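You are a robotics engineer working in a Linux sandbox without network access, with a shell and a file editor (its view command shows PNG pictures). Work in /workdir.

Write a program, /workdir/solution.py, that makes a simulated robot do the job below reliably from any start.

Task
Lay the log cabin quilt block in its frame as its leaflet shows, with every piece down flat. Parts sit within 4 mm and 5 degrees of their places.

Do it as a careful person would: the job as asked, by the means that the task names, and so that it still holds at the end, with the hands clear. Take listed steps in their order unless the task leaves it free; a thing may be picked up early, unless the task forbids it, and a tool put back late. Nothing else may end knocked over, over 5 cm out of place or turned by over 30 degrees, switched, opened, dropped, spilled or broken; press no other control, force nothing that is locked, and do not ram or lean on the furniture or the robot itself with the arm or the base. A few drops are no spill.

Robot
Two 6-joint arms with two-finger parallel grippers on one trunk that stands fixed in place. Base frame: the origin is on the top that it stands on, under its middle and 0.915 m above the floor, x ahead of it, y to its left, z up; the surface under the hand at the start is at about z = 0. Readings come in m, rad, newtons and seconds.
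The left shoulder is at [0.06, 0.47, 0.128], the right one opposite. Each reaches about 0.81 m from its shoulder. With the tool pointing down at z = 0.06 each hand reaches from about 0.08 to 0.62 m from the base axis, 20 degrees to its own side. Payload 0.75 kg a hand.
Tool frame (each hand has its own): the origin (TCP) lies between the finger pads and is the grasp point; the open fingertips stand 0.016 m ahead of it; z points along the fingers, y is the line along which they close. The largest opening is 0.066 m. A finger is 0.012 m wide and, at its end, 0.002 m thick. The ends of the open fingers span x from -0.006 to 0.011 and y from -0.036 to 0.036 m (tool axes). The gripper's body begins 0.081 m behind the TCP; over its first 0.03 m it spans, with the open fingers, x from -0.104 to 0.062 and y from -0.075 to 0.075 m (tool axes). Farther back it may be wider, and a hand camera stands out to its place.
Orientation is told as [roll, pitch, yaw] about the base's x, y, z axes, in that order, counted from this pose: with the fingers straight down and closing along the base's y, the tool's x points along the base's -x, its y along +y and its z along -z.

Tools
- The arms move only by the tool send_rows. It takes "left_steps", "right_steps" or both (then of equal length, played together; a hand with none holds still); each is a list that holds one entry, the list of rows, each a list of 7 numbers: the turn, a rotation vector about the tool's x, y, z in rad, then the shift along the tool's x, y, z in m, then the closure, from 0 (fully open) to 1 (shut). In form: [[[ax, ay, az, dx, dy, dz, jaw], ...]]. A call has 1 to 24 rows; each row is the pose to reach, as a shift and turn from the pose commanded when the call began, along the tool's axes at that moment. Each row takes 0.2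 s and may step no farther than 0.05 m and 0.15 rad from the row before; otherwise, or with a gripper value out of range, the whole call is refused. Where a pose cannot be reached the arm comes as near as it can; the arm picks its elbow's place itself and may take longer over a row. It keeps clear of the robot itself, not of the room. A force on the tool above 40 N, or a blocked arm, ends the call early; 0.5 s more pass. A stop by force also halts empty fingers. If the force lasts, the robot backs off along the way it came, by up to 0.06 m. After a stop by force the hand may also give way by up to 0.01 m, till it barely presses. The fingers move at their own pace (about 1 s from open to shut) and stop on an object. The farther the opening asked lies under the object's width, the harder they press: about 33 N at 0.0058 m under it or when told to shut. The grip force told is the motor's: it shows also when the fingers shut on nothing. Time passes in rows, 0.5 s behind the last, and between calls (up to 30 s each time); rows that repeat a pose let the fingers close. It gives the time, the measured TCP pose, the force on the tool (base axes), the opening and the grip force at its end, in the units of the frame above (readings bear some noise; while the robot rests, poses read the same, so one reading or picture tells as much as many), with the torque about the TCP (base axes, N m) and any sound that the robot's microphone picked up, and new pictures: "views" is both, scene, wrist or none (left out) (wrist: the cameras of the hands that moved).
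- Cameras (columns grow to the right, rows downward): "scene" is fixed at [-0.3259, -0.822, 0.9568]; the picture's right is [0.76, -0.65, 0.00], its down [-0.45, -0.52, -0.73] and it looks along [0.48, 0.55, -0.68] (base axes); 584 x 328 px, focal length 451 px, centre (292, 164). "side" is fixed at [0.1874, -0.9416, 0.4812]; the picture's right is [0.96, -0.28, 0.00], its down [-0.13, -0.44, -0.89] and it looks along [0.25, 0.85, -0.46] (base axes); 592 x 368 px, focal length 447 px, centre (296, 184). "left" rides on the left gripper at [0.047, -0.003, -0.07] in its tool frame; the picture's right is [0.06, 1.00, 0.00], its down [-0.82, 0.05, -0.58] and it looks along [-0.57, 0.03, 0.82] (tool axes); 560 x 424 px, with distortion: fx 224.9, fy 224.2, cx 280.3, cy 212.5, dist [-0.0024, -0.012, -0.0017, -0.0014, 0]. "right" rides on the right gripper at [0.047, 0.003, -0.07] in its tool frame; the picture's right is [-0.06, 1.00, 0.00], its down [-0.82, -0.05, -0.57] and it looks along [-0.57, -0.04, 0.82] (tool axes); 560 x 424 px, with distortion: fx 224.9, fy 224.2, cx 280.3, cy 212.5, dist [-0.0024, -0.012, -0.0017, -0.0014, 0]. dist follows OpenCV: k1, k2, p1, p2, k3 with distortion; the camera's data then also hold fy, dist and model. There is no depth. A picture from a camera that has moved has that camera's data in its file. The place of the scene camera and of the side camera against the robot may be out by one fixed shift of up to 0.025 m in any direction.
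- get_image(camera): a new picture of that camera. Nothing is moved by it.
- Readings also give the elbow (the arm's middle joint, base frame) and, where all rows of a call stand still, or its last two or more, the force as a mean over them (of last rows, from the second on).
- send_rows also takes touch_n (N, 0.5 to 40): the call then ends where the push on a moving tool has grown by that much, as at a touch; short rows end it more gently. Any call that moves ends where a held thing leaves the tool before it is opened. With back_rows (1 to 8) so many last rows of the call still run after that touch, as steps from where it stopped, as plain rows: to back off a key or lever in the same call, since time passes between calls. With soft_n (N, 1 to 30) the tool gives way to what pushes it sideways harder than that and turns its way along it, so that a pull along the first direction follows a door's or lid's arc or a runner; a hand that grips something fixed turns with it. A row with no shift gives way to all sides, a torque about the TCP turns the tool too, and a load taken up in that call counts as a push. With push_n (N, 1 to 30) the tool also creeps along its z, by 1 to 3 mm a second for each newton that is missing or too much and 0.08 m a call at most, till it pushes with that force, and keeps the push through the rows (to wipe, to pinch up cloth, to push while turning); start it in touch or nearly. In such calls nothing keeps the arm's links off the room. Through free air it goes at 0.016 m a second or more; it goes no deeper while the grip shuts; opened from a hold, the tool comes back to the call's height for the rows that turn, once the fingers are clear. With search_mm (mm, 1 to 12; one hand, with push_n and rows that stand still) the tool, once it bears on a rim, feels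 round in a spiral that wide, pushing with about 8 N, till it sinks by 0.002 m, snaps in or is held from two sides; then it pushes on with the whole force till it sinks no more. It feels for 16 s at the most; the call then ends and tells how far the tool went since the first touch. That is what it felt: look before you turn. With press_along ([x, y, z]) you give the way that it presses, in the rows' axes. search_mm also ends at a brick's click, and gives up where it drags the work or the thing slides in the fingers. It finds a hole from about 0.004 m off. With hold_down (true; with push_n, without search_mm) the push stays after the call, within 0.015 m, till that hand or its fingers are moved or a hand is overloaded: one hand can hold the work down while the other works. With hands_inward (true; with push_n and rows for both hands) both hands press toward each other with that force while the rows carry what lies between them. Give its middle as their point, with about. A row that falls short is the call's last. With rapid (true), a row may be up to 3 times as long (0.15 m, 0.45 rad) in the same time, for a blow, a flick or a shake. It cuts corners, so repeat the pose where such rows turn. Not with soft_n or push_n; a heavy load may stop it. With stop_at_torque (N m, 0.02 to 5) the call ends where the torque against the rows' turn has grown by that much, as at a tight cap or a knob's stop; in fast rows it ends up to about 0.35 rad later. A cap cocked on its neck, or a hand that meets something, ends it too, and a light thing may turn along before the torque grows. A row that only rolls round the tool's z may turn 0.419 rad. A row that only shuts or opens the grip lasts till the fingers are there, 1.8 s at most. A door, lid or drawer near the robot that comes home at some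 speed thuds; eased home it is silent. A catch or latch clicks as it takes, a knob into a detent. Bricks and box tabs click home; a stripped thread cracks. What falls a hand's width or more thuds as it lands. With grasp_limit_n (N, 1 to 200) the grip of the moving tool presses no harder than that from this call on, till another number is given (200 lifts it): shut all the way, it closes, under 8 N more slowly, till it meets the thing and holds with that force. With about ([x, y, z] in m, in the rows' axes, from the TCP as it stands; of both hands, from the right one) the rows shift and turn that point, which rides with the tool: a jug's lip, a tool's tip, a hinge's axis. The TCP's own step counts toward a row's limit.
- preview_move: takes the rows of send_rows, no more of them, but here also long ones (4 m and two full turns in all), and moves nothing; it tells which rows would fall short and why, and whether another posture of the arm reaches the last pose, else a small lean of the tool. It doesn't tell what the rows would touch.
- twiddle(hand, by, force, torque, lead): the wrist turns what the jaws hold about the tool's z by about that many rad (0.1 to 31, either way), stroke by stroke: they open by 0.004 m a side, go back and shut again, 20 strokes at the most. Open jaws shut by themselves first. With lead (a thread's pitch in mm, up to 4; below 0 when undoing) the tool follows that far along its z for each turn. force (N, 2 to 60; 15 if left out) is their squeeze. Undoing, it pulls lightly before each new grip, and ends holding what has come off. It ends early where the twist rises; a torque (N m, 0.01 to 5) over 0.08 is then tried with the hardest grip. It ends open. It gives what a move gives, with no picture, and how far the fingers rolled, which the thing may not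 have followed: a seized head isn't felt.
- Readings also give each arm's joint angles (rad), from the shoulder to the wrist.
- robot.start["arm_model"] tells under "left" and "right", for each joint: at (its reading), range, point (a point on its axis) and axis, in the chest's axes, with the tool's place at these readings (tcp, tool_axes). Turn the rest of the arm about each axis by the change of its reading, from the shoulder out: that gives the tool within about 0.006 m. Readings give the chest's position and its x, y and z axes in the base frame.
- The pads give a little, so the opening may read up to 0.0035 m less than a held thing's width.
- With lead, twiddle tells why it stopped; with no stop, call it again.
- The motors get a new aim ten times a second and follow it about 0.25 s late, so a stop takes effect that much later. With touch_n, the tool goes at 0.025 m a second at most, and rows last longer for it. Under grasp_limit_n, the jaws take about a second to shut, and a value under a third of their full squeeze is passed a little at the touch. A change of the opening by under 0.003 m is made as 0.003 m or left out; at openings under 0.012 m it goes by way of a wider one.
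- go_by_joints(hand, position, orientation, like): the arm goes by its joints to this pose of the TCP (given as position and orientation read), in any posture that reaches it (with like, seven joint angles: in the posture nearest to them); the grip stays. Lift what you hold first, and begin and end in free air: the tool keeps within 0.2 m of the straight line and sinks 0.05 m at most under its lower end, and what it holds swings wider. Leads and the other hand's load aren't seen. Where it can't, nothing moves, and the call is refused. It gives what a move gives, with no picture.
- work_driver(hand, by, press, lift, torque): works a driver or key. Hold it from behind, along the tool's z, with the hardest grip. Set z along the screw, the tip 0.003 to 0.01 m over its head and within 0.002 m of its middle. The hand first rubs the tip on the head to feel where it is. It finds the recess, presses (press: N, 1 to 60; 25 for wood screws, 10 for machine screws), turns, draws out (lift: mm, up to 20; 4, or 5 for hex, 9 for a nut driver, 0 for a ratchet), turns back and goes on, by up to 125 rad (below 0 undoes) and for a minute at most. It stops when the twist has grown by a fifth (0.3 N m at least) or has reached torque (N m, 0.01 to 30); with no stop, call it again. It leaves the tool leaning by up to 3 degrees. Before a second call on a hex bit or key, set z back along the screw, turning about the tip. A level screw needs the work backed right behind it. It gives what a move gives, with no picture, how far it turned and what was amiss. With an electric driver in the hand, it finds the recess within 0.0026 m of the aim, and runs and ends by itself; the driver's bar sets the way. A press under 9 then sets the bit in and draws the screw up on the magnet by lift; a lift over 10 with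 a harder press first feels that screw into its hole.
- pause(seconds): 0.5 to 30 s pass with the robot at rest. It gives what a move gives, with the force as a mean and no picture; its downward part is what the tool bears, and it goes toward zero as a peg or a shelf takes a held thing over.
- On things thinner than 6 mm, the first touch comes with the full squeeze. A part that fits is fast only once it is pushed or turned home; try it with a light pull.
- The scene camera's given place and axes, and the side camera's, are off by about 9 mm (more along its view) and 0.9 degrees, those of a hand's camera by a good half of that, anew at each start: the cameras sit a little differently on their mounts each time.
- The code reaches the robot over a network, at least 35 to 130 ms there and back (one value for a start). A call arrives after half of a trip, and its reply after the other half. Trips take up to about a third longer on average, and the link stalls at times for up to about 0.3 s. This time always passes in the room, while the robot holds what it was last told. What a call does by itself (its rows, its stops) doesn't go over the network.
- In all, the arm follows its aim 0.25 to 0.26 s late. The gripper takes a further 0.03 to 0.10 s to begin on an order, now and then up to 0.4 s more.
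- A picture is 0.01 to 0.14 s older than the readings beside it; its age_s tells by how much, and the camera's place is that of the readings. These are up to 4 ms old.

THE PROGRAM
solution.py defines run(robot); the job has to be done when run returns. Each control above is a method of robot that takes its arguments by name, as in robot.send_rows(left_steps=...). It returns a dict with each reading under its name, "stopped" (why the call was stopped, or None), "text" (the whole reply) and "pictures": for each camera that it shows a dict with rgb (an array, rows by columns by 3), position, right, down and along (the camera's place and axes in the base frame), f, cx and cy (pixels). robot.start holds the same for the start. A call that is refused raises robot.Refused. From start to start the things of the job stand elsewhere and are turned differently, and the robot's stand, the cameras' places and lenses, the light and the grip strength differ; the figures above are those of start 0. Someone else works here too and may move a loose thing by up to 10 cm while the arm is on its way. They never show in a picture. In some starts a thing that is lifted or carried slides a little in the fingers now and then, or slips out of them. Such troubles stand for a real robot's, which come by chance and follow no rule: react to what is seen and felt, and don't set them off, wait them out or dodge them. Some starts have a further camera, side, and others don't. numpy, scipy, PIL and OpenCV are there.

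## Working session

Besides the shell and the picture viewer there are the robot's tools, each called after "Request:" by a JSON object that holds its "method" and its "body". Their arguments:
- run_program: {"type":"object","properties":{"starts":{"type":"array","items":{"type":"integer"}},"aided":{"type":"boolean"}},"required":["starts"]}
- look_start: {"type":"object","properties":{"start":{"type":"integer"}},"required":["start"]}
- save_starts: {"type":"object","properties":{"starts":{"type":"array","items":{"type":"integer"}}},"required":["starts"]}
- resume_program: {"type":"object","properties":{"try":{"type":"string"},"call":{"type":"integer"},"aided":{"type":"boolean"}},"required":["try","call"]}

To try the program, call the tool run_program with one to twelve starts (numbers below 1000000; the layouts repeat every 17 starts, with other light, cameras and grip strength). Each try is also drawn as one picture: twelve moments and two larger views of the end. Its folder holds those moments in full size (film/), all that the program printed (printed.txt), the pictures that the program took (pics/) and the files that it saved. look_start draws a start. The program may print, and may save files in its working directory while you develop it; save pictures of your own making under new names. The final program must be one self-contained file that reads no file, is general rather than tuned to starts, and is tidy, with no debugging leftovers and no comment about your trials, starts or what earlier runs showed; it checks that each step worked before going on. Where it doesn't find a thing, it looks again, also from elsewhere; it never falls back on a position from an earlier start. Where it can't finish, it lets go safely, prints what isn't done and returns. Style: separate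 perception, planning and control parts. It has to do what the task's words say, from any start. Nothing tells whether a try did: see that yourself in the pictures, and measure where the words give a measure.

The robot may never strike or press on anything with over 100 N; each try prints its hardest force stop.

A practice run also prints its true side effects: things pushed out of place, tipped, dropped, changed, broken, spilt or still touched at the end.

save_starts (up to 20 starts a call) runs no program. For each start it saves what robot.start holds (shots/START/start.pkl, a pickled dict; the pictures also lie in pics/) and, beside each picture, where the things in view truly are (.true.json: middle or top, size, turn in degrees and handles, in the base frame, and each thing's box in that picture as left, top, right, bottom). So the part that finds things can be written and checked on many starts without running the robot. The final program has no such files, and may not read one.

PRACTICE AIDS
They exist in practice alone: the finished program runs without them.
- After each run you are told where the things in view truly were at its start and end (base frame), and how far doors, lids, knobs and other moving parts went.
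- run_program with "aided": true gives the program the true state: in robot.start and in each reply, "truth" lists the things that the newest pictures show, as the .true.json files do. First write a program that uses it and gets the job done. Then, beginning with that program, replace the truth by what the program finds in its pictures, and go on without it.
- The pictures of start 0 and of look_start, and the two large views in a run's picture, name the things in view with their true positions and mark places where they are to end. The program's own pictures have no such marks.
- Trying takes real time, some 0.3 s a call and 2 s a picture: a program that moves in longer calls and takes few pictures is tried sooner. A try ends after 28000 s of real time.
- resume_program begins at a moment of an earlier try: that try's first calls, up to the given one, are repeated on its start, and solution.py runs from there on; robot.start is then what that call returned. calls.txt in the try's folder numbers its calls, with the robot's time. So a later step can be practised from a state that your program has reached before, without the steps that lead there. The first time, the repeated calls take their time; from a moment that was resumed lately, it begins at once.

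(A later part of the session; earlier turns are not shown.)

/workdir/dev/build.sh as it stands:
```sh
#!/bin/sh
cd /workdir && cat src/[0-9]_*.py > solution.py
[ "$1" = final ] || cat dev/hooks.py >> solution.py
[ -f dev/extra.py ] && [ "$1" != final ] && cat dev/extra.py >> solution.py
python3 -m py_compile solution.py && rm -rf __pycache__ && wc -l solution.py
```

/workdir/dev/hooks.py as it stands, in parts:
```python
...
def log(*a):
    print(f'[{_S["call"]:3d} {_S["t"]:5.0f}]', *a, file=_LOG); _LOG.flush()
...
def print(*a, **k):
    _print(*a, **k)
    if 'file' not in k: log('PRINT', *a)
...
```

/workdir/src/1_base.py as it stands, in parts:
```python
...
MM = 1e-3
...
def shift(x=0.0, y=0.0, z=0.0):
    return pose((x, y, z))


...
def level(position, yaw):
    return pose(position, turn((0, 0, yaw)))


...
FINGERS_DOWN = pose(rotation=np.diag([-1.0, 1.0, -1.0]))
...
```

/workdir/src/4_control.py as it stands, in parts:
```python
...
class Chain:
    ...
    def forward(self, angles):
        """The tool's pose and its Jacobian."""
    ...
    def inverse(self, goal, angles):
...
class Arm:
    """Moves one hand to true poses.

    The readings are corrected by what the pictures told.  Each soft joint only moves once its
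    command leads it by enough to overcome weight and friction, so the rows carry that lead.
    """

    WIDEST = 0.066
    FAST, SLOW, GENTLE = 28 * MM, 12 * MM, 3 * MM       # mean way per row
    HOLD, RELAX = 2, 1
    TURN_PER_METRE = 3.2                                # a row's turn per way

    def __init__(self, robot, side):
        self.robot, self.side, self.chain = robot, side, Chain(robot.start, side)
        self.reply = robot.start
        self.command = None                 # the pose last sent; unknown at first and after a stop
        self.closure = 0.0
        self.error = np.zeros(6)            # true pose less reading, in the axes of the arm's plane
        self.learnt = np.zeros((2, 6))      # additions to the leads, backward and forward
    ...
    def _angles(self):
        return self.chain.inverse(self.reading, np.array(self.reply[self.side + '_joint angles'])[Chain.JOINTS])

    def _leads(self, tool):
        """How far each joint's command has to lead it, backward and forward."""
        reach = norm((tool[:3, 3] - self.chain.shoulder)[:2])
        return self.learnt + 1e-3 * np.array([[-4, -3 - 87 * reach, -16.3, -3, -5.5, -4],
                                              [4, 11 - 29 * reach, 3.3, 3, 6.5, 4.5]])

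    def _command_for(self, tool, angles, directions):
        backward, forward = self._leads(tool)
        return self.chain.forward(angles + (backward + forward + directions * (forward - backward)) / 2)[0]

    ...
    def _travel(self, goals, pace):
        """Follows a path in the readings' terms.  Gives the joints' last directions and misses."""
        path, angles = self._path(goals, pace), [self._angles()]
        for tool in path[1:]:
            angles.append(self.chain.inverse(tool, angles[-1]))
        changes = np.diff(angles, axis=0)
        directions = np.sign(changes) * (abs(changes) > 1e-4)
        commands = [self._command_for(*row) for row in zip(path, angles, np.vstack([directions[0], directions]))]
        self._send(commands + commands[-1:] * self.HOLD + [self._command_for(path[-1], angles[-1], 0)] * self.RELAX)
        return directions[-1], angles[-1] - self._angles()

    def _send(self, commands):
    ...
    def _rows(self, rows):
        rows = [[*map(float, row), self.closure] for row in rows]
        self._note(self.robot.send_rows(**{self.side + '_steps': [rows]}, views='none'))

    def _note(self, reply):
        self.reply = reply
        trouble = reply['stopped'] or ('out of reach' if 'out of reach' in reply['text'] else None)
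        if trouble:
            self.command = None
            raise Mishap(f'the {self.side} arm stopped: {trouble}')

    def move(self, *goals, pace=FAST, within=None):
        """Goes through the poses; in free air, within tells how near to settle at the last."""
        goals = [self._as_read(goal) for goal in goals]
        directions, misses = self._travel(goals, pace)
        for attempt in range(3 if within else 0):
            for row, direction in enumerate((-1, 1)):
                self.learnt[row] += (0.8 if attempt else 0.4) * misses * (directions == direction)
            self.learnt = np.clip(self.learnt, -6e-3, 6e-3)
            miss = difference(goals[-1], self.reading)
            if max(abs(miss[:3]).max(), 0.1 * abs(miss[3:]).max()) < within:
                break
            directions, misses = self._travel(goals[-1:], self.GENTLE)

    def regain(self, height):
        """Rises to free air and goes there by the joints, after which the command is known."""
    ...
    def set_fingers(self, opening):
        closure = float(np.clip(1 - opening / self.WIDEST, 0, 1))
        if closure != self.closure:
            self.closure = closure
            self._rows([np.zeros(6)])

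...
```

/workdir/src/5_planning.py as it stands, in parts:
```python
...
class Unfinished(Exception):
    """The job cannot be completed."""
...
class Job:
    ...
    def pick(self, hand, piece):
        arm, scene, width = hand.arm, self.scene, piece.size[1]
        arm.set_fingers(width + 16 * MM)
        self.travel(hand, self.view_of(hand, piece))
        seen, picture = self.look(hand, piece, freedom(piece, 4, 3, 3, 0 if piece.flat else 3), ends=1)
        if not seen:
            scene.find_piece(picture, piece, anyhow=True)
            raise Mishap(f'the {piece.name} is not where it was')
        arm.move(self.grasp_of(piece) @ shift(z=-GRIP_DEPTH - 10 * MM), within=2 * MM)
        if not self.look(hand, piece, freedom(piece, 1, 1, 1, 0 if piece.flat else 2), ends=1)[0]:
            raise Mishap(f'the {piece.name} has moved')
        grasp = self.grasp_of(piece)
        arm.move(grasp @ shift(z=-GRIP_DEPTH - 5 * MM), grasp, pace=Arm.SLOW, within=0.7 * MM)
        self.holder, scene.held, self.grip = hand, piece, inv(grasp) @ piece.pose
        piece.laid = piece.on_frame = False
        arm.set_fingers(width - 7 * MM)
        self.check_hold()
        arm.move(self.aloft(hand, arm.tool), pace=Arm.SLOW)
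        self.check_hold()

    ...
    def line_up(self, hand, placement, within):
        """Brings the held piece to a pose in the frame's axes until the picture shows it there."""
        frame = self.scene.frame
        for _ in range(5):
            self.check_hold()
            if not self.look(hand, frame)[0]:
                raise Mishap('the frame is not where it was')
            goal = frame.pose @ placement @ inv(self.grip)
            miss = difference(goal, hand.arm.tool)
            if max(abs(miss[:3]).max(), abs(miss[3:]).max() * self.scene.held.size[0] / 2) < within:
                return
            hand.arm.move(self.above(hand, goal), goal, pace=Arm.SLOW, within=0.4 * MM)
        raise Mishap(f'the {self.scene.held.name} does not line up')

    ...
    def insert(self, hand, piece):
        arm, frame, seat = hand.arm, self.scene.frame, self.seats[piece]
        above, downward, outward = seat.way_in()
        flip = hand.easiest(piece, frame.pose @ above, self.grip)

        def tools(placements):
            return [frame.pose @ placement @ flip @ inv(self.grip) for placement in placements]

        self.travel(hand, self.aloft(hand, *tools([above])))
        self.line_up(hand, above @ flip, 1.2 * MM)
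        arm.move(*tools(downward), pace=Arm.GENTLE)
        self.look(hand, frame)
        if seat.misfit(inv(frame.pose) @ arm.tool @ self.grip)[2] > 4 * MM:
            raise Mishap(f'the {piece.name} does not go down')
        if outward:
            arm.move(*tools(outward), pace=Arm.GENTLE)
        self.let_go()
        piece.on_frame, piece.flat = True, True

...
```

Request:
{"method": "run_program", "body": {"starts": [0]}}

```text
start 0: the program ran to its end; ended at 510 s after 339 calls; force stops 0; side effects: none; picture: runs/009_start0/film.png
truly, at the start (base frame, m): quilt block frame middle [0.255, -0.1, 0.012], turned -1.0 degrees; long blue log middle [0.259, 0.295, 0.013], turned 1.0 degrees; short blue log middle [0.251, 0.114, 0.013], turned 1.0 degrees; long pink log middle [0.272, 0.175, 0.013], turned 1.0 degrees; short pink log middle [0.3, 0.235, 0.013], turned 1.0 degrees; long purple log middle [0.372, -0.479, 0.017], turned 7.0 degrees; short purple log middle [0.255, -0.312, 0.017], turned 7.0 degrees; long yellow log middle [0.367, -0.359, 0.017], turned 7.0 degrees; short yellow log middle [0.256, -0.433, 0.017], turned 7.0 degrees; long green log middle [0.387, -0.417, 0.021], turned 7.0 degrees; short green log middle [0.237, -0.375, 0.021], turned 7.0 degrees; long cream log middle [0.385, -0.297, 0.021], turned 7.0 degrees; short cream log middle [0.168, 0.233, 0.021], turned 1.0 degrees; red hearth square middle [0.24, -0.495, 0.025], turned 7.0 degrees; long log tray middle [0.261, 0.202, 0.007], turned -89.0 degrees; cocoa packet middle [0.511, -0.034, 0.01], turned -98.0 degrees
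truly, at the end (base frame, m): quilt block frame middle [0.255, -0.1, 0.012], turned -1.0 degrees; long blue log middle [0.259, 0.295, 0.013], turned 1.0 degrees; short blue log middle [0.251, 0.114, 0.013], turned 1.0 degrees; long pink log middle [0.272, 0.175, 0.013], turned 1.0 degrees; short pink log middle [0.3, 0.235, 0.013], turned 1.0 degrees; long purple log middle [0.372, -0.479, 0.017], turned 7.0 degrees; short purple log middle [0.255, -0.312, 0.017], turned 7.0 degrees; long yellow log middle [0.367, -0.359, 0.017], turned 7.0 degrees; short yellow log middle [0.256, -0.433, 0.017], turned 7.0 degrees; long green log middle [0.387, -0.417, 0.021], turned 7.0 degrees; short green log middle [0.237, -0.375, 0.021], turned 7.0 degrees; long cream log middle [0.385, -0.297, 0.021], turned 7.0 degrees; short cream log middle [0.168, 0.233, 0.021], turned 1.0 degrees; red hearth square middle [0.24, -0.495, 0.025], turned 7.0 degrees; long log tray middle [0.261, 0.202, 0.007], turned -89.0 degrees; second island drawer middle [0.093, -0.2, -0.172], slid to 0.0 (shut 0.0, open 0.4)
truly, parts that move: second island drawer slides from 0 (shut) to 400 (open) mm: 0 at the start, 0 to 0 on the way, 0 at the end
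```

```bash
cd /workdir && cat > dev/a9.py <<'E'
import pickle,numpy as np,sys
np.set_printoptions(suppress=True,linewidth=200,precision=1)
O=pickle.load(open(sys.argv[1],'rb'))
rms=lambda a:np.sqrt(np.mean(np.square(a),0))
for hold in sorted({o['hold'] for o in O}):
    for size in(20,4,1):
        S=[o for o in O if o['hold']==hold and o['size']==size]
        print(hold,size,'miss mm',rms([o['miss'][:3] for o in S])*1e3,'undershoot',np.mean([o['m']*o['d'] for o in S],0)*1e3,'sd',np.std([o['m']*o['d'] for o in S],0)*1e3,'pause',rms([o['q'][2]-o['q'][1] for o in S])*1e3,'fing',rms([o['q'][3]-o['q'][2] for o in S])*1e3,'drift',rms([o['drift'][:3] for o in S])*1e3)
E
python3 dev/a9.py runs/009_start0/out.pkl
```

```text
0 20 miss mm [1.1 0.5 1.1] undershoot [-0.6 -2.2 -4.   0.1 -2.9  0.3] sd [2.6 2.7 3.4 2.8 3.8 2.1] pause [0.5 1.5 2.  1.  1.5 0.9] fing [1.  1.  1.3 3.6 1.9 1.6] drift [0.6 0.6 0.9]
0 4 miss mm [0.4 0.7 0.9] undershoot [ 1.1 -1.2 -0.9  0.4 -0.7 -1.1] sd [2.4 3.6 4.2 2.4 4.2 3.2] pause [0.5 0.9 2.3 1.  1.2 1.1] fing [3.3 2.9 4.  3.8 5.4 4.1] drift [0.4 0.6 1.2]
0 1 miss mm [0.4 0.5 0.7] undershoot [-1.3 -1.3 -2.4 -1.7 -2.4 -2. ] sd [2.2 1.2 1.5 1.6 2.8 3.3] pause [0.5 0.7 1.2 0.7 1.  0.9] fing [1.5 1.3 1.8 2.3 2.9 2.2] drift [0.6 0.4 0.4]
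1 20 miss mm [0.7 0.8 0.7] undershoot [-1.4 -0.4 -1.9 -0.5 -0.8 -1.5] sd [1.1 2.7 3.6 2.5 2.9 2.2] pause [1.1 0.7 1.1 1.5 1.2 2.2] fing [0.6 0.4 0.7 1.6 1.7 1.1] drift [0.3 0.3 0.2]
1 4 miss mm [0.6 0.8 0.9] undershoot [-1.1 -0.3 -3.4 -0.5 -1.8 -2.9] sd [1.8 1.4 2.4 2.  1.7 2. ] pause [0.2 0.8 1.  0.3 0.9 0.7] fing [1.2 0.7 2.8 1.7 2.6 3.6] drift [0.4 0.2 1. ]
1 1 miss mm [0.8 1.1 0.6] undershoot [-0.8 -2.4 -4.  -1.5 -2.5 -0.1] sd [2.3 1.7 1.9 1.8 2.8 3.9] pause [0.7 0.8 1.5 1.6 1.9 1.4] fing [0.9 0.7 0.7 1.7 1.1 1.5] drift [0.2 0.4 0.4]
2 20 miss mm [0.6 0.7 1.1] undershoot [-0.8 -1.5 -3.6 -0.5 -1.  -0.4] sd [1.6 3.8 4.1 1.2 4.4 2.3] pause [0.2 0.5 0.8 0.3 0.8 0.6] fing [0.4 0.4 1.4 1.1 2.5 0.9] drift [0.2 0.3 0.4]
2 4 miss mm [1.2 0.9 1. ] undershoot [-1.4 -3.2 -4.6  0.2 -2.4 -0.9] sd [1.3 1.9 2.5 1.2 2.3 1.7] pause [0.4 0.3 0.9 0.  0.7 0.9] fing [0.7 1.  2.  1.1 3.2 0.9] drift [0.6 0.3 0.5]
2 1 miss mm [0.6 0.7 1. ] undershoot [-1.8 -0.2 -2.2 -1.2 -2.9 -1.2] sd [1.3 1.4 2.5 2.4 1.6 2.3] pause [0.4 0.6 1.3 0.8 1.2 1. ] fing [1.5 0.4 0.5 1.2 1.  1.8] drift [0.2 0.3 0.3]
5 20 miss mm [0.7 1.  1.1] undershoot [-0.8 -0.9 -1.9 -0.2  0.6 -2. ] sd [1.5 2.  3.3 1.7 2.3 2.7] pause [0.2 0.4 1.2 0.3 1.4 0.3] fing [0.5 0.8 0.9 1.8 1.5 1.2] drift [0.4 0.3 0.3]
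5 4 miss mm [1.2 1.1 1.1] undershoot [-0.4 -1.8 -4.4 -0.8 -1.9 -0.2] sd [1.4 2.9 2.9 1.  3.2 2.7] pause [0.6 0.5 1.2 0.7 1.1 1.5] fing [0.4 0.3 1.8 0.9 2.3 0.5] drift [0.4 0.4 0.5]
5 1 miss mm [0.8 0.6 0.8] undershoot [-0.5 -1.  -3.   0.2 -0.9 -1. ] sd [0.9 1.8 2.4 1.  2.  1.6] pause [0.2 0.4 0.9 0.4 2.1 0.4] fing [0.7 0.6 1.3 0.7 2.  1. ] drift [0.2 0.4 0.4]
```

```bash
cd /workdir && python3 - <<'E'
import pickle,numpy as np,sys
np.set_printoptions(suppress=True,linewidth=200,precision=1,formatter={'float':lambda x:f'{x:5.1f}'})
O=pickle.load(open('runs/009_start0/out.pkl','rb'))
for o in O:
    if o['hold'] in(0,2) and o['p'][1]>-.09: print(o['hold'],o['size'],'want',(o['q'][1]+o['m']-o['q'][0])*1e3,'over',-o['m']*o['d']*1e3,'pause',(o['q'][2]-o['q'][1])*1e3*o['d'],'fing',(o['q'][3]-o['q'][2])*1e3*o['d'])
E
```

```text
0 20 want [-43.6   4.1 -58.2  37.4  48.0 -19.3] over [ -1.7   6.1   6.3  -0.6   5.1  -2.3] pause [  0.4   0.3   0.5   0.4  -0.7   0.4] fing [  0.7  -0.3  -0.6   2.7  -1.3  -0.1]
0 20 want [ 61.8 -109.8 178.5 -38.0 -76.4  60.8] over [ -1.7  -3.0  -2.8  -3.0  -3.8  -1.0] pause [  0.0   0.8   1.0   0.0   0.1   0.0] fing [  0.2   0.8   3.7  -0.7   4.7   0.0]
0 20 want [-35.1  78.8 -108.8  -8.2  41.2 -84.9] over [ -0.4   2.9   8.4   4.9   9.6   0.8] pause [  0.3   1.4   2.7   0.0   1.2   0.3] fing [  2.8  -0.6  -0.3  -2.7  -0.7   3.2]
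0 4 want [  5.9  -5.0  16.3   1.8 -15.9  -2.1] over [ -0.5  -4.5  -7.0   3.1  -6.2   1.1] pause [ -0.1   0.5   1.9   0.5   0.0   0.2] fing [ -0.2   3.4   9.2   0.3  13.4   4.3]
0 4 want [  6.0   9.3 -23.4   4.5  16.3   3.8] over [  1.9   1.4   3.9  -0.8   4.2   3.7] pause [  0.5   1.2   2.0   0.0   0.8   0.5] fing [  0.4   4.5   6.4   3.7   5.8  -0.1]
0 4 want [  0.2  10.8  -6.2   0.4 -10.3   2.8] over [ -0.0   1.8   2.6   1.7   2.6   5.6] pause [  0.0   1.6   2.6  -0.9  -0.6   0.7] fing [ -0.0   0.3   0.5   1.0  -2.9  -0.5]
0 1 want [ -1.9   4.2  -6.8   1.3   3.5  -0.4] over [  1.3   2.0   3.1   2.9   3.2   3.3] pause [  0.2   1.0   1.9  -0.0   1.0   0.2] fing [  0.4   0.4  -0.0  -1.8  -1.3   0.2]
0 1 want [ -0.6   3.3  -7.4   0.8   5.3   0.4] over [  0.6   1.7   2.9   2.9   3.9   1.0] pause [  0.3   0.6   1.4  -0.0   0.8  -0.3] fing [  0.4   0.4  -0.0   0.4  -1.4   1.6]
0 1 want [  0.8  -0.1  -0.1  -1.0   1.4   2.9] over [ -0.6   0.0  -0.0  -0.9  -2.3  -4.8] pause [  0.2   0.0  -0.0  -0.0  -0.7   0.2] fing [  1.6  -0.0   0.0   4.8   4.9   4.2]
2 20 want [-19.8 -17.0  66.6  -3.4 -69.6  -4.5] over [  1.7  -1.7   1.0  -1.0   0.1   1.5] pause [  0.1  -0.5  -0.8   0.4  -1.2   0.0] fing [  0.2   0.7   1.1  -0.4   1.3   0.3]
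2 20 want [ -6.1  16.6 -76.2 -37.4  97.2 -45.7] over [  0.6   5.0  12.0  -0.6  11.1   0.9] pause [ -0.1   0.2   1.1  -0.0   0.8  -0.1] fing [  0.5  -0.4  -3.3   0.1  -7.4   0.3]
2 20 want [ 21.6   9.4  25.1   5.9 -77.0  36.1] over [  1.1   4.4  -1.0   2.4  -1.2  -1.3] pause [ -0.2   0.0  -0.7   0.0  -0.7  -0.2] fing [ -0.2   0.1  -0.5   0.0  -0.4  -0.2]
2 4 want [  0.3   9.4 -18.6  -6.4  13.9  -0.2] over [  0.5   1.3   2.9  -1.4   3.4   1.4] pause [ -0.4   0.2   1.0  -0.0   0.8   0.4] fing [ -0.7  -1.9  -3.2  -0.7  -5.4   0.8]
2 4 want [  5.0  14.6 -35.9  -0.7  27.1   1.0] over [  2.0   3.1   6.2   2.0   6.2   4.5] pause [ -0.2   0.0   0.7  -0.0   0.7  -0.2] fing [ -0.4   0.2  -3.8  -0.8  -5.8  -0.3]
2 4 want [  4.2 -15.7  20.7  -0.0 -11.5   8.8] over [  2.0   0.1   2.6  -0.0   1.0  -0.3] pause [ -0.0   0.1  -0.2  -0.0  -0.3  -0.0] fing [  0.5   1.0   0.4   0.0  -2.5   0.6]
2 1 want [ -0.3   1.8  -2.8  -2.0   1.3   1.9] over [  1.0   0.0   0.9  -0.6   1.2   0.9] pause [ -0.1   0.2   1.1  -0.0   0.8   0.0] fing [  0.0  -0.1   0.5  -0.0   0.6  -0.0]
2 1 want [ -0.5  -1.4  -0.8  -0.8   3.6  -0.1] over [  1.7   0.4   2.2  -0.0   3.0   0.0] pause [ -0.2   0.8  -2.6   0.0  -1.9  -0.0] fing [  0.4   0.5  -1.1  -0.8  -2.5   0.0]
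2 1 want [  1.9  -0.3  -0.4  -1.2  -0.6   2.7] over [ -0.1   0.8  -1.3  -2.8   2.7  -1.2] pause [  0.0   0.7  -1.6   0.0   0.7   2.1] fing [ -0.1   0.4  -0.6   0.0   0.2  -0.1]
```

```bash
cd /workdir && cat > dev/extra.py <<'E'
def run(robot):
    L=Arm(robot,'left');L.regain(.15);L.move(shift(.2,.35,.2)@FINGERS_DOWN)
    a=Arm(robot,'right');a.regain(.15)
    np.set_printoptions(formatter={'float':lambda x:f'{x:6.1f}'})
    def rep(tag):
        q=a._angles();log(tag,'cmd-meas',(a.chain.inverse(a.command,q)-q)*1e3,'q',(q-q0)*1e3,a.reply['t'])
    base=level((.25,-.1,.12),0)@FINGERS_DOWN;a.move(base);q0=a._angles()
    a.HOLD,a.RELAX=0,0
    a._travel([a.chain.forward(q0+.02)[0]],Arm.SLOW);rep('moved')
    for i in range(4): a._note(robot.pause(seconds=1));rep('pause')
    for i in range(6): a._rows([np.zeros(6)]);rep('zero')
    for i in range(4): a._rows([np.zeros(6)]*10);rep('zero10')
    for i in range(4): a.set_fingers(.03 if a.opening>.035 else .04);rep('fing')
    for sg in (1,-1):
        qc=a.chain.inverse(a.command,q0)
        for i in range(22):
            qc=qc+sg*(.001 if sg>0 else .003);a._send([a.chain.forward(qc)[0]]);rep('ramp')
E
dev/build.sh
```

```text
1472 solution.py
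```

Request:
{"method": "run_program", "body": {"starts": [0]}}

```text
start 0: the program ran to its end; ended at 68 s after 67 calls; force stops 0; side effects: none; picture: runs/010_start0/film.png
truly, at the start (base frame, m): quilt block frame middle [0.255, -0.1, 0.012], turned -1.0 degrees; long blue log middle [0.259, 0.295, 0.013], turned 1.0 degrees; short blue log middle [0.251, 0.114, 0.013], turned 1.0 degrees; long pink log middle [0.272, 0.175, 0.013], turned 1.0 degrees; short pink log middle [0.3, 0.235, 0.013], turned 1.0 degrees; long purple log middle [0.372, -0.479, 0.017], turned 7.0 degrees; short purple log middle [0.255, -0.312, 0.017], turned 7.0 degrees; long yellow log middle [0.367, -0.359, 0.017], turned 7.0 degrees; short yellow log middle [0.256, -0.433, 0.017], turned 7.0 degrees; long green log middle [0.387, -0.417, 0.021], turned 7.0 degrees; short green log middle [0.237, -0.375, 0.021], turned 7.0 degrees; long cream log middle [0.385, -0.297, 0.021], turned 7.0 degrees; short cream log middle [0.168, 0.233, 0.021], turned 1.0 degrees; red hearth square middle [0.24, -0.495, 0.025], turned 7.0 degrees; long log tray middle [0.261, 0.202, 0.007], turned -89.0 degrees; cocoa packet middle [0.511, -0.034, 0.01], turned -98.0 degrees
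truly, at the end (base frame, m): quilt block frame middle [0.255, -0.1, 0.012], turned -1.0 degrees; long blue log middle [0.259, 0.295, 0.013], turned 1.0 degrees; short blue log middle [0.251, 0.114, 0.013], turned 1.0 degrees; long pink log middle [0.272, 0.175, 0.013], turned 1.0 degrees; short pink log middle [0.3, 0.235, 0.013], turned 1.0 degrees; long purple log middle [0.372, -0.479, 0.017], turned 7.0 degrees; short purple log middle [0.255, -0.312, 0.017], turned 7.0 degrees; long yellow log middle [0.367, -0.359, 0.017], turned 7.0 degrees; short yellow log middle [0.256, -0.433, 0.017], turned 7.0 degrees; long green log middle [0.387, -0.417, 0.021], turned 7.0 degrees; short green log middle [0.237, -0.375, 0.021], turned 7.0 degrees; long cream log middle [0.385, -0.297, 0.021], turned 7.0 degrees; short cream log middle [0.168, 0.233, 0.021], turned 1.0 degrees; red hearth square middle [0.24, -0.495, 0.025], turned 7.0 degrees; long log tray middle [0.261, 0.202, 0.007], turned -89.0 degrees; cocoa packet middle [0.511, -0.034, 0.01], turned -98.0 degrees
truly, parts that move: second island drawer slides from 0 (shut) to 400 (open) mm: 0 at the start, 0 to 0 on the way, 0 at the end
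```

```bash
cd /workdir && cut -c12- runs/010_start0/log.txt
```

```text
   move l [200. 350. 200.] 0 miss [ 0.   0.7 -0.3 -0.   0.2  0.1] calls 0 op 66.0
   move r [ 250.0 -100.0  120.0] 0 miss [  -0.2    0.5   -1.1   -0.2    0.1   -0.1] calls 0 op 66.0
 moved cmd-meas [   5.7   -3.2    5.9   -2.0    0.5    4.9] q [  18.3   22.4   17.4   25.0   26.0   19.6] 10.3
 pause cmd-meas [   4.8   -3.5    4.5   -1.2    0.5    3.8] q [  19.2   22.7   18.8   24.2   26.0   20.7] 11.8
 pause cmd-meas [   4.4   -5.4    4.6   -1.3   -2.2    3.6] q [  19.6   24.6   18.7   24.3   28.7   20.9] 13.3
 pause cmd-meas [   4.2   -5.0    2.6   -1.3   -0.6    3.4] q [  19.8   24.2   20.7   24.3   27.1   21.1] 14.9
 pause cmd-meas [   4.0   -6.7    3.6   -2.3   -2.5    3.6] q [  20.0   26.0   19.7   25.3   29.0   20.9] 16.4
 zero cmd-meas [   3.9   -6.5    2.6   -2.3   -1.7    3.5] q [  20.1   25.8   20.7   25.3   28.2   21.0] 17.2
 zero cmd-meas [   3.8   -6.2    1.8   -2.3   -1.2    3.4] q [  20.2   25.5   21.5   25.3   27.7   21.1] 17.9
 zero cmd-meas [   3.3   -6.8    2.2   -1.9   -2.0    2.9] q [  20.7   26.0   21.1   24.9   28.5   21.6] 18.7
 zero cmd-meas [   3.6   -5.9    1.0   -1.9   -1.6    3.2] q [  20.4   25.2   22.3   24.9   28.1   21.3] 19.4
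 zero cmd-meas [   3.4   -6.0    0.7   -1.8   -1.3    4.9] q [  20.6   25.2   22.6   24.8   27.8   19.6] 20.2
 zero cmd-meas [   3.2   -5.6   -0.2   -1.8   -0.8    4.8] q [  20.8   24.9   23.5   24.8   27.3   19.7] 20.9
 zero10 cmd-meas [   3.4   -8.0    1.4   -2.8   -2.6    4.4] q [  20.6   27.2   21.9   25.8   29.1   20.1] 23.5
 zero10 cmd-meas [   3.1   -7.8    0.0   -2.8   -1.5    4.1] q [  20.9   27.0   23.3   25.8   28.0   20.4] 26.0
 zero10 cmd-meas [   2.2   -7.8   -1.7   -1.5   -0.2    3.8] q [  21.8   27.1   25.0   24.5   26.7   20.7] 28.6
 zero10 cmd-meas [   2.0   -7.9   -2.2   -1.5    0.5    3.6] q [  22.0   27.2   25.5   24.5   26.0   20.9] 31.1
 fing cmd-meas [   1.8   -7.9   -2.6   -1.5    0.9    3.4] q [  22.2   27.1   25.9   24.5   25.6   21.1] 32.3
 fing cmd-meas [   1.9   -9.3   -0.8   -1.7   -4.0    1.7] q [  22.1   28.6   24.1   24.7   30.5   22.8] 33.2
 fing cmd-meas [   1.5   -9.0   -1.8    0.1   -0.2    0.7] q [  22.5   28.2   25.1   22.9   26.7   23.8] 34.1
 fing cmd-meas [   0.9  -10.0   -0.5    0.9   -4.5   -0.0] q [  23.1   29.2   23.8   22.1   31.0   24.5] 35.1
 ramp cmd-meas [   1.9   -9.0    0.5    1.9   -3.5    1.0] q [  23.1   29.2   23.8   22.1   31.0   24.5] 35.8
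 ramp cmd-meas [   0.6   -7.8    0.0    2.5   -3.4   -2.2] q [  25.4   29.1   25.3   22.5   31.9   28.7] 36.6
 ramp cmd-meas [   1.2   -7.3   -1.6    0.6   -0.6   -0.5] q [  25.8   29.5   27.9   25.4   30.1   28.0] 37.3
 ramp cmd-meas [   2.0   -6.1   -2.0    1.4    1.7   -1.6] q [  26.0   29.3   29.3   25.6   28.8   30.1] 38.1
 ramp cmd-meas [   2.2   -5.7   -0.9    0.6   -3.0   -2.7] q [  26.8   29.9   29.2   27.4   34.5   32.2] 38.8
 ramp cmd-meas [   2.3   -5.0    0.2    2.0   -2.6   -2.6] q [  27.7   30.2   29.1   27.0   35.1   33.1] 39.6
 ramp cmd-meas [   2.5   -3.7   -0.0    2.9   -0.7   -2.4] q [  28.5   29.9   30.3   27.1   34.2   33.9] 40.3
 ramp cmd-meas [   1.6   -4.0   -0.8   -0.7    0.5   -2.6] q [  30.4   31.3   32.1   31.7   34.0   35.1] 41.1
 ramp cmd-meas [   3.4   -3.4   -0.1   -1.5    1.3   -0.2] q [  29.6   31.6   32.4   33.5   34.2   33.7] 41.8
 ramp cmd-meas [   4.5   -2.4    0.1   -0.0    2.2    0.8] q [  29.5   31.6   33.2   33.0   34.3   33.7] 42.6
 ramp cmd-meas [   3.5   -1.1   -2.3    0.7    4.1    0.1] q [  31.5   31.4   36.6   33.3   33.4   35.4] 43.3
 ramp cmd-meas [   3.2   -1.9   -1.5    2.3    1.0   -0.1] q [  32.8   33.2   36.8   32.7   37.5   36.6] 44.2
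 ramp cmd-meas [   2.5   -0.5   -2.3    2.8    3.4   -2.6] q [  34.5   32.7   38.6   33.2   36.1   40.1] 44.9
 ramp cmd-meas [   1.7    0.1   -0.8    4.3    3.3   -1.6] q [  36.3   33.1   38.1   32.7   37.2   40.1] 45.6
 ramp cmd-meas [   1.5   -6.0   -1.3    5.3    0.0   -3.0] q [  37.5   40.2   39.6   32.7   41.5   42.5] 46.4
 ramp cmd-meas [   1.9   -4.9   -0.8    6.5    1.4   -0.6] q [  38.1   40.1   40.1   32.5   41.1   41.1] 47.1
 ramp cmd-meas [   3.2   -4.3    0.2   -1.3    1.5   -0.3] q [  37.8   40.6   40.1   41.3   42.0   41.8] 47.9
 ramp cmd-meas [   3.5   -3.7   -1.8    0.3    1.9    0.1] q [  38.5   41.0   43.1   40.7   42.6   42.4] 48.6
 ramp cmd-meas [   1.9   -4.3   -0.7    1.8    2.6   -1.6] q [  41.1   42.5   43.0   40.2   42.9   45.1] 49.4
 ramp cmd-meas [   2.8   -3.1   -0.7    2.8    4.5   -0.7] q [  41.2   42.4   44.0   40.2   42.0   45.2] 50.1
 ramp cmd-meas [   1.7   -3.9    1.3    2.8    3.6    0.7] q [  43.3   44.1   43.0   41.2   43.9   44.8] 50.9
 ramp cmd-meas [   2.6   -7.3   -2.0    2.8   -2.2    1.0] q [  43.4   48.5   47.3   42.2   50.7   45.5] 51.6
 ramp cmd-meas [  -0.4  -11.2   -4.4   -1.3   -3.8    2.4] q [  43.4   49.4   46.7   43.3   49.3   41.1] 52.4
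 ramp cmd-meas [  -2.4  -14.4   -6.9    1.4   -4.6   -1.7] q [  42.4   49.7   46.2   37.6   47.1   42.2] 53.1
 ramp cmd-meas [  -2.3  -17.6   -9.1   -1.1   -3.0    0.0] q [  39.3   49.8   45.4   37.1   42.5   37.5] 53.9
 ramp cmd-meas [   0.9  -20.7  -10.4   -3.4   -3.2    0.7] q [  33.1   49.9   43.7   36.4   39.7   33.8] 54.6
 ramp cmd-meas [   0.1  -23.2  -11.5   -4.5   -0.3   -1.2] q [  30.9   49.4   41.8   34.5   33.8   32.7] 55.4
 ramp cmd-meas [   1.3  -25.5  -11.6   -4.5   -2.6   -1.3] q [  26.7   48.7   38.9   31.5   33.1   29.8] 56.1
 ramp cmd-meas [   1.1  -29.1   -9.9   -5.0   -5.1    6.4] q [  23.9   49.4   34.2   29.0   32.6   19.1] 56.9
 ramp cmd-meas [  -0.6  -30.9  -13.3   -3.9   -0.6    4.9] q [  22.6   48.1   34.6   24.9   25.1   17.6] 57.6
 ramp cmd-meas [  -1.7  -35.3   -9.9   -5.3   -4.6    1.9] q [  20.7   49.5   28.2   23.3   26.1   17.6] 58.4
 ramp cmd-meas [  -3.5  -37.5   -7.0   -3.0   -6.3   -2.0] q [  19.5   48.8   22.3   18.0   24.8   18.5] 59.1
 ramp cmd-meas [  -2.8  -39.9   -3.4   -2.1   -7.2   -1.0] q [  15.8   48.2   15.7   14.1   22.7   14.5] 60.0
 ramp cmd-meas [  -3.0  -42.2   -6.1   -1.6   -6.4   -2.6] q [  13.0   47.4   15.4   10.6   18.9   13.1] 60.7
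 ramp cmd-meas [  -4.2  -42.0   -6.3    0.9   -5.2   -3.9] q [  11.2   44.2   12.6    5.1   14.7   11.4] 61.5
 ramp cmd-meas [  -3.5  -40.9   -8.9    2.4   -2.9   -4.9] q [   7.5   40.1   12.2    0.6    9.4    9.4] 62.2
 ramp cmd-meas [  -1.4  -39.8   -8.3   -0.7    0.7   -1.1] q [   2.4   36.0    8.6    0.7    2.8    2.6] 62.9
 ramp cmd-meas [  -3.2  -40.5  -10.3   -2.3   -1.6   -3.5] q [   1.2   33.7    7.6   -0.7    2.0    2.0] 63.7
 ramp cmd-meas [  -2.2  -39.1  -12.5   -1.5   -1.2   -5.8] q [  -2.8   29.3    6.8   -4.5   -1.3    1.3] 64.4
 ramp cmd-meas [  -2.6  -39.4  -10.5   -1.5   -1.6   -0.3] q [  -5.4   26.7    1.8   -7.5   -3.9   -7.2] 65.2
 ramp cmd-meas [  -4.8  -40.6  -10.4   -2.2   -2.7   -1.2] q [  -6.2   24.8   -1.3   -9.8   -5.8   -9.3] 65.9
 ramp cmd-meas [  -3.6  -38.4  -11.5   -3.1   -1.5   -2.7] q [ -10.4   19.6   -3.2  -11.9  -10.0  -10.8] 66.7
 ramp cmd-meas [  -3.2  -40.1  -13.4   -3.9   -0.3   -2.9] q [ -13.8   18.3   -4.3  -14.1  -14.2  -13.6] 67.4
 ramp cmd-meas [  -2.4  -40.6  -10.9   -2.0   -2.9   -1.6] q [ -17.6   15.8   -9.8  -19.0  -14.6  -17.9] 68.2
```

```bash
cd /workdir && python3 - <<'E'
s=open('src/4_control.py').read()
s=s.replace("    HOLD, RELAX = 2, 1\n","")
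s=s.replace("commands + commands[-1:] * self.HOLD + [self._command_for(path[-1], angles[-1], 0)] * self.RELAX","commands + [commands[-1], self._command_for(path[-1], angles[-1], 0)]")
s=s.replace('''np.array([[-4, -3 - 87 * reach, -16.3, -3, -5.5, -4],
                                              [4, 11 - 29 * reach, 3.3, 3, 6.5, 4.5]])''','''np.array([[-3, -1.5 - 87 * reach, -13, -2.5, -4, -3],
                                              [3, 9.5 - 29 * reach, 0.5, 2.5, 5, 3]])''')
s=s.replace('''    command leads it by enough to overcome weight and friction, so the rows carry that lead.
''','''    command leads it by enough to overcome weight and friction, so the rows carry that lead.
    The last row of a move leads by the weight alone, so that the joints do not creep on.
''')
s=s.replace("range(3 if within else 0)","range(4 if within else 0)").replace("(0.8 if attempt else 0.4) * misses","0.15 * misses").replace("for attempt in range(4 if","for _ in range(4 if")
open('src/4_control.py','w').write(s)
s=open('src/5_planning.py').read()
s=s.replace("within=0.7 * MM","within=1 * MM").replace("within=0.4 * MM","within=0.8 * MM").replace("self.line_up(hand, above @ flip, 1.2 * MM)","self.line_up(hand, above @ flip, 1.3 * MM)")
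open('src/5_planning.py','w').write(s)
E
cat > dev/extra.py <<'E'
_adv = Job.advance
def _limited(s, piece):
    if s.scene.pieces.index(piece) >= 3: raise Unfinished('dev limit')
    _adv(s, piece)
Job.advance = _limited
ATTEMPTS = 2
E
dev/build.sh
```

```text
1461 solution.py
```

Request:
{"method": "run_program", "body": {"starts": [0]}}

```text
start 0: the program ran to its end; ended at 157 s after 82 calls; force stops 0; side effects: quilt blue long is still touched; picture: runs/011_start0/film.png
truly, at the start (base frame, m): quilt block frame middle [0.255, -0.1, 0.012], turned -1.0 degrees; long blue log middle [0.259, 0.295, 0.013], turned 1.0 degrees; short blue log middle [0.251, 0.114, 0.013], turned 1.0 degrees; long pink log middle [0.272, 0.175, 0.013], turned 1.0 degrees; short pink log middle [0.3, 0.235, 0.013], turned 1.0 degrees; long purple log middle [0.372, -0.479, 0.017], turned 7.0 degrees; short purple log middle [0.255, -0.312, 0.017], turned 7.0 degrees; long yellow log middle [0.367, -0.359, 0.017], turned 7.0 degrees; short yellow log middle [0.256, -0.433, 0.017], turned 7.0 degrees; long green log middle [0.387, -0.417, 0.021], turned 7.0 degrees; short green log middle [0.237, -0.375, 0.021], turned 7.0 degrees; long cream log middle [0.385, -0.297, 0.021], turned 7.0 degrees; short cream log middle [0.168, 0.233, 0.021], turned 1.0 degrees; red hearth square middle [0.24, -0.495, 0.025], turned 7.0 degrees; long log tray middle [0.261, 0.202, 0.007], turned -89.0 degrees; cocoa packet middle [0.511, -0.034, 0.01], turned -98.0 degrees
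truly, at the end (base frame, m): quilt block frame middle [0.256, -0.1, 0.012], turned -2.0 degrees; long blue log middle [0.197, 0.359, 0.177], turned -1.0 degrees; short blue log middle [0.251, 0.114, 0.013], turned 1.0 degrees; long pink log middle [0.272, 0.175, 0.013], turned 1.0 degrees; short pink log middle [0.3, 0.235, 0.013], turned 1.0 degrees; long purple log middle [0.372, -0.479, 0.017], turned 7.0 degrees; short purple log middle [0.255, -0.312, 0.017], turned 7.0 degrees; long yellow log middle [0.367, -0.359, 0.017], turned 7.0 degrees; short yellow log middle [0.256, -0.433, 0.017], turned 7.0 degrees; long green log middle [0.387, -0.417, 0.021], turned 7.0 degrees; short green log middle [0.237, -0.375, 0.021], turned 7.0 degrees; long cream log middle [0.385, -0.297, 0.021], turned 7.0 degrees; short cream log middle [0.168, 0.233, 0.021], turned 1.0 degrees; red hearth square middle [0.24, -0.495, 0.025], turned 7.0 degrees; short log tray middle [0.319, -0.398, 0.007], turned -83.0 degrees; long log tray middle [0.261, 0.202, 0.007], turned -89.0 degrees
truly, parts that move: first island drawer slides from 0 (shut) to 400 (open) mm: 0 at the start, 0 to 0 on the way, 0 at the end
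Trying again: the long blue log does not go down.
Trying again: the long blue log does not go down.
Trying again: the long blue log does not go down.
Not done, as the long blue log does not go down.  Not laid: long blue log, short blue log, long pink log, short pink log, long purple log, short purple log, long yellow log, short yellow log, long green log, short green log, long cream log, short cream log, red hearth square.
```

```bash
cd /workdir; cut -c1-210 runs/011_start0/log.txt | sed 's/np.float64//g; s/array//g'
```

```text
[  0     0] RECOVER err [0. 0. 0. 0.] [0. 0. 0. 0.]
[  3     4]   move r [ 200. -360.  200.] 0 miss [ 0.1 -0.3  1.9  0.1 -0.3  0.2] calls 1 op 66.0
[  4     8]   move l [200. 300. 200.] 0 miss [-0.5 -0.3  1.4 -0.2 -0.   0.1] calls 1 op 66.0
[  8    10]   mount left True [-6.1 -3.3  0.9 -0.5 -0.2  0.1]
[  9    13]   move l [200. 360. 200.] 0 miss [ 0.2 -0.3  0.1 -0.1 -0.1 -0.1] calls 1 op 45.4
[ 10    15]   move r [ 200. -300.  200.] 0 miss [ 0.7 -0.3  0.2 -0.1 -0.1  0.1] calls 1 op 66.0
[ 14    17]   mount right True [-0.7  7.6  2.8 -0.2  0.2 -0.1]
[ 16    21]   move r [ 200. -360.  200.] 0 miss [ 0.2  0.8 -0.2 -0.1  0.1 -0.1] calls 1 op 45.2
[ 17    24]   move l [190.  70. 250.] 0 miss [-1.4  0.6  1.5  0.   0.  -0.1] calls 1 op 66.0
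[ 18    24]   find_frame True ['L1398 e0.93 c0.95 ends[0.96, 0.93, 1.0, 0.98, 1.0]'] (([259. , -95.8]), (0.2))
[ 20    30]   move l [200. 360. 200.] 0 miss [-0.5 -0.6  0.1  0.2 -0.1 -0. ] calls 1 op 66.0
[ 21    33]   move r [190. -70. 250.] 0 miss [-0.9 -0.8  2.  -0.1  0.1 -0.1] calls 1 op 66.0
[ 22    33]   find_frame True ['L1632 e0.99 c1.00 ends[1.0, 0.99, 1.0, 0.98, 1.0, 1.0]'] (([ 259.1, -103.2]), (0.2))
[ 22    33] SEARCH err [ 4.2 -1.3  1.7 -0. ] [ 3.1 -1.9 -1.4 -0. ]
[ 23    38]   move r [ 200. -360.  200.] 0 miss [-1.1 -0.1 -0.3  0.   0.1  0. ] calls 1 op 66.0
[ 24    40]   move l [180. 240. 250.] 0 miss [-0.2  1.6 -1.9  0.2  0.2  0.2] calls 1 op 66.0
[ 25    40]   find_piece long blue log True (([259.5, 299.7,  14.2]), (2.1), (0.0), np.False_)
[ 25    40]   find_piece long pink log True (([274.3, 179.2,  13. ]), (2.6), (0.0), np.False_)
[ 25    40]   find_piece short pink log True (([302.4, 240.8,  12.9]), (2.4), (0.0), np.False_)
[ 26    48]   move l [200. 360. 200.] 0 miss [ 0.8 -0.5  0.1 -0.1 -0.2  0.2] calls 1 op 66.0
[ 27    51]   move r [ 180. -240.  250.] 0 miss [ 0.1 -1.4 -0.5 -0.  -0.  -0.2] calls 1 op 66.0
[ 28    51]   find_piece short purple log True (([ 258.1, -313.6,   16.5]), (7.9), (0.0), np.False_)
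[ 28    51]   find_piece long yellow log True (([ 372.4, -359. ,   15.6]), (8.0), (0.0), np.False_)
[ 28    51]   find_piece long cream log True (([ 386.7, -294.6,   22.9]), (8.1), (0.0), np.False_)
[ 28    51]   find_piece red hearth square True (([ 247.2, -499.4,   22.3]), (8.2), (0.0), np.False_)
[ 29    60]   move r [ 200. -360.  200.] 0 miss [ 0.5 -0.2  0.5  0.1 -0.2 -0. ] calls 1 op 66.0
[ 30    62]   move l [190. 420. 250.] 0 miss [-1.2 -0.3 -1.2  0.2  0.2  0. ] calls 1 op 66.0
[ 31    62]   find_piece short cream log True (([170.8, 233.5,  21.7]), (3.5), (0.0), np.False_)
[ 32    67]   move l [200. 360. 200.] 0 miss [-0.9  0.3  0.9 -0.1  0.1 -0.1] calls 1 op 66.0
[ 33    69]   move r [ 190. -420.  250.] 0 miss [-0.1 -0.3  0.2 -0.1  0.1  0.1] calls 1 op 66.0
[ 34    69]   find_piece long purple log True (([ 375.8, -471.2,   17.5]), (8.3), (0.0), np.False_)
[ 34    69]   find_piece short yellow log True (([ 258.4, -427.4,   18.4]), (8.5), (0.0), np.False_)
[ 34    69]   find_piece long green log True (([ 391. , -407.8,   20.2]), (8.7), (0.0), np.False_)
[ 34    69]   find_piece short green log True (([ 238.2, -369.4,   21.2]), (8.7), (0.0), np.False_)
[ 35    75]   move r [ 200. -360.  200.] 0 miss [ 0.   0.   0.8 -0.1 -0.   0.1] calls 1 op 66.0
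[ 36    77]   move l [310. 380. 250.] 0 miss [-1.3  0.5 -1.1  0.2  0.2 -0.1] calls 1 op 66.0
[ 38    80]   move l [200. 360. 200.] 0 miss [ 0.5 -0.1  0.8 -0.1  0.  -0.1] calls 1 op 66.0
[ 39    82]   move r [ 310. -380.  250.] 0 miss [-1.2 -0.4  0.4 -0.1  0.1  0.1] calls 1 op 66.0
[ 41    85]   move r [ 200. -360.  200.] 0 miss [ 0.5 -0.3  0.5  0.1 -0.  -0. ] calls 1 op 66.0
[ 42    88]   move l [280. 200. 250.] 0 miss [-1.7  1.5 -0.9  0.3  0.2  0.1] calls 1 op 66.0
[ 44    91]   move l [200. 360. 200.] 0 miss [ 0.8 -0.6 -0.8 -0.1 -0.  -0.2] calls 1 op 66.0
[ 45    94]   move r [ 280. -200.  250.] 0 miss [-1.4 -0.3  1.8 -0.1 -0.2 -0. ] calls 1 op 66.0
[ 47    97]   move r [ 200. -360.  200.] 0 miss [-0.4  1.   0.3 -0.1  0.1 -0.1] calls 1 op 66.0
[ 48   101]   move l [200.  80. 250.] 0 miss [ 0.4 -0.5 -0.2  0.3  0.1  0.1] calls 1 op 66.0
[ 49   101]   find_piece short blue log True (([250.7, 118.9,  13.3]), (2.4), (0.0), np.False_)
[ 49   101] SEARCH err [ 4.2 -1.3  1.7 -0. ] [ 3.1 -1.9 -1.4 -0. ]
[ 49   101] PICK left long blue log err [ 4.2 -1.3  1.7 -0. ] [ 3.1 -1.9 -1.4 -0. ]
[ 51   106]   move l [184.8 296.9  87.7] 2 miss [ 0.2 -1.3  1.1  0.   0.2  0. ] calls 1 op 41.0
[ 52   106]   follow long blue log AFAR True L509 e0.93 c1.00 ends[0.62, 0.88] cam [-5.1  4.6 -1.9 -0.1 -1.4  0.9] own [-0.6 -0.4  0.5  0.   0.   0.3]
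[ 53   108]   move l [264.  293.4  48.2] 2 miss [-1.   1.   0.   0.1  0.2 -0. ] calls 1 op 41.0
[ 54   108]   follow long blue log AFAR True L568 e1.00 c0.98 ends[0.99] cam [ 3.1  0.8  0.5 -0.3  0.7 -0.2] own [-0.1  0.5  0.3  0.   0.  -0.3]
[ 55   111]   move l [260.8 293.   32.5] 1 miss [ 1.  -0.4 -0.4 -0.  -0.1  0. ] calls 1 op 41.0
[ 57   115]   move l [261.7 292.7  87. ] 1 miss [-1.   0.4 -0.6  0.3  0.1  0. ] calls 1 op 23.3
[ 57   115] INSERT left long blue log err [ 2.9 -0.9  1.2  0. ] [ 3.1 -1.9 -1.4 -0. ]
[ 58   118]   move l [255.9 -19.2  87. ] 0 miss [ 0.5  0.5 -1.  -0.1 -0.1 -0. ] calls 1 op 23.3
[ 59   118]   held L457 e0.95 c0.98 ends[0.75] [ 0.4 -0.   0.4 -0.   0.5  0. ]
[ 59   118]   follow frame AFAR True L232 e0.91 c0.89 ends[0.57] cam [-2.7 -2.1 -1.  -0.3 -0.   0.6] 
[ 61   122]   move l [258.1 -17.1  56.6] 0 miss [-0.4  0.3 -0.   0.2 -0.   0.1] calls 2 op 23.3
[ 62   122]   held L448 e0.99 c0.98 ends[1.0] [0.4 0.  0.5 0.4 0.7 0. ]
[ 62   122]   follow frame CLOSE True L246 e0.88 c0.88 ends[0.38] cam [-0.8  0.4 -0.2  0.1 -0.   0.1] 
[ 63   127]   move l [264.3 -17.5  41.5] 0 miss [-4.4 -2.3  2.3 -0.5  0.5 -0.3] calls 1 op 23.3
[ 64   127]   held L460 e0.94 c0.98 ends[0.91] [ 2.1  0.   0.7  0.6  0.2 -0. ]
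[ 64   127]   follow frame CLOSE True L591 e0.83 c0.89 ends[0.25, 0.38] cam [-2.8 -0.5  0.8  0.6  0.3  0.6] 
[ 64   127]   MISFIT along -3.4 outward [-6.3 -7.2] up [3.6 4.8]
[ 64   127] PRINT Trying again: the long blue log does not go down.
[ 64   127] RECOVER err [ 2.4 -1.   1.6  0. ] [ 3.1 -1.9 -1.4 -0. ]
[ 64   127] INSERT left long blue log err [ 2.4 -1.   1.6  0. ] [ 3.1 -1.9 -1.4 -0. ]
[ 65   129]   move l [260.1 -16.9  87. ] -1 miss [-0.4  1.5 -1.4  0.3 -0.1 -0. ] calls 1 op 23.3
[ 66   129]   held L461 e0.96 c1.00 ends[0.99] [1.4 0.  0.4 0.3 0.4 0. ]
[ 66   129]   follow frame CLOSE True L231 e0.89 c0.89 ends[0.25] cam [ 0.8 -0.4  0.7 -0.1 -0.1 -0.3] 
[ 67   132]   move l [259.9 -16.6  56.7] -1 miss [-0.1  0.5 -0.6 -0.   0.  -0.2] calls 1 op 23.3
[ 68   132]   held L455 e0.97 c1.00 ends[1.0] [1.2 0.1 0.5 0.6 0.5 0. ]
[ 68   132]   follow frame CLOSE True L236 e0.94 c0.86 ends[0.31] cam [-0.7  0.3 -0.2  0.   0.   0.3] 
[ 69   136]   move l [266.4 -17.   41.5] -1 miss [-0.7 -1.   7.  -0.9  0.  -0.1] calls 1 op 23.3
[ 70   136]   held L465 e0.98 c0.99 ends[0.98] [ 2.   0.1  0.7  0.9 -0.7  0. ]
[ 70   136]   follow frame CLOSE True L340 e0.78 c0.90 ends[0.25] cam [-1.2 -0.2  0.8  0.2  0.2  0.3] 
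[ 70   136]   MISFIT along 1.5 outward [-5.1 -5.9] up [10.7  7.3]
[ 70   136] PRINT Trying again: the long blue log does not go down.
[ 70   136] RECOVER err [ 3.7 -1.   1.7  0. ] [ 3.1 -1.9 -1.4 -0. ]
[ 70   136] INSERT left long blue log err [ 3.7 -1.   1.7  0. ] [ 3.1 -1.9 -1.4 -0. ]
[ 71   138]   move l [261.6 -16.6  87. ] -1 miss [ 0.1  2.1 -2.3  0.3 -0.  -0. ] calls 1 op 23.3
[ 72   138]   held L467 e0.96 c1.00 ends[0.99] [ 1.8  0.1  0.5  0.8 -0.9  0.1]
[ 72   138]   follow frame CLOSE True L229 e0.91 c0.90 ends[0.39] cam [ 1.4 -0.5  0.7 -0.1 -0.2 -0.4] 
[ 75   144]   move l [260.5 -16.2  56.5] -1 miss [-0.   0.2 -0.4  0.   0.1 -0.2] calls 3 op 23.3
[ 76   144]   held L468 e0.95 c1.00 ends[0.99] [ 1.2  0.1  0.6  1.  -1.   0.1]
[ 76   144]   follow frame CLOSE True L237 e0.94 c0.86 ends[0.31] cam [-0.9  0.6 -0.5 -0.   0.1  0.2] 
[ 77   146]   move l [262.  -16.7  56.4] -1 miss [ 0.7  0.1 -0.4  0.1  0.1  0.1] calls 1 op 23.3
[ 78   146]   held L456 e0.99 c0.99 ends[0.99] [ 0.7  0.1  0.7  1.1 -1.1  0.1]
[ 78   146]   follow frame CLOSE True L235 e0.95 c0.87 ends[0.38] cam [ 0.  -0.   0.1 -0.1  0.  -0. ] 
[ 79   151]   move l [268.  -16.7  41.3] -1 miss [-0.6 -2.   8.2 -0.9 -0.1 -0. ] calls 1 op 23.3
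[ 80   151]   held L473 e0.98 c0.99 ends[0.85] [ 1.8  0.1  0.9  1.  -2.2 -0.2]
[ 80   151]   follow frame CLOSE True L359 e0.94 c0.90 ends[0.38] cam [-0.9  0.1  0.2 -0.   0.1  0.1] 
[ 80   151]   MISFIT along 2.3 outward [-6.4 -6.1] up [11.5  7.8]
[ 80   151] PRINT Trying again: the long blue log does not go down.
[ 80   151] PRINT Not done, as the long blue log does not go down.  Not laid: long blue log, short blue log, long pink log, short pink log, long purple log, short purple log, long yellow log, short yellow log, 
[ 81   156]   move l [200. 360. 200.] 0 miss [ 0.8 -0.6 -0.1 -0.2 -0.2  0.1] calls 1 op 23.3
[ 82   157]   move r [ 200. -360.  200.] 0 miss [-0.2 -0.1  0.5  0.1 -0.  -0. ] calls 1 op 66.0
[ 82   157] cpu 27
```

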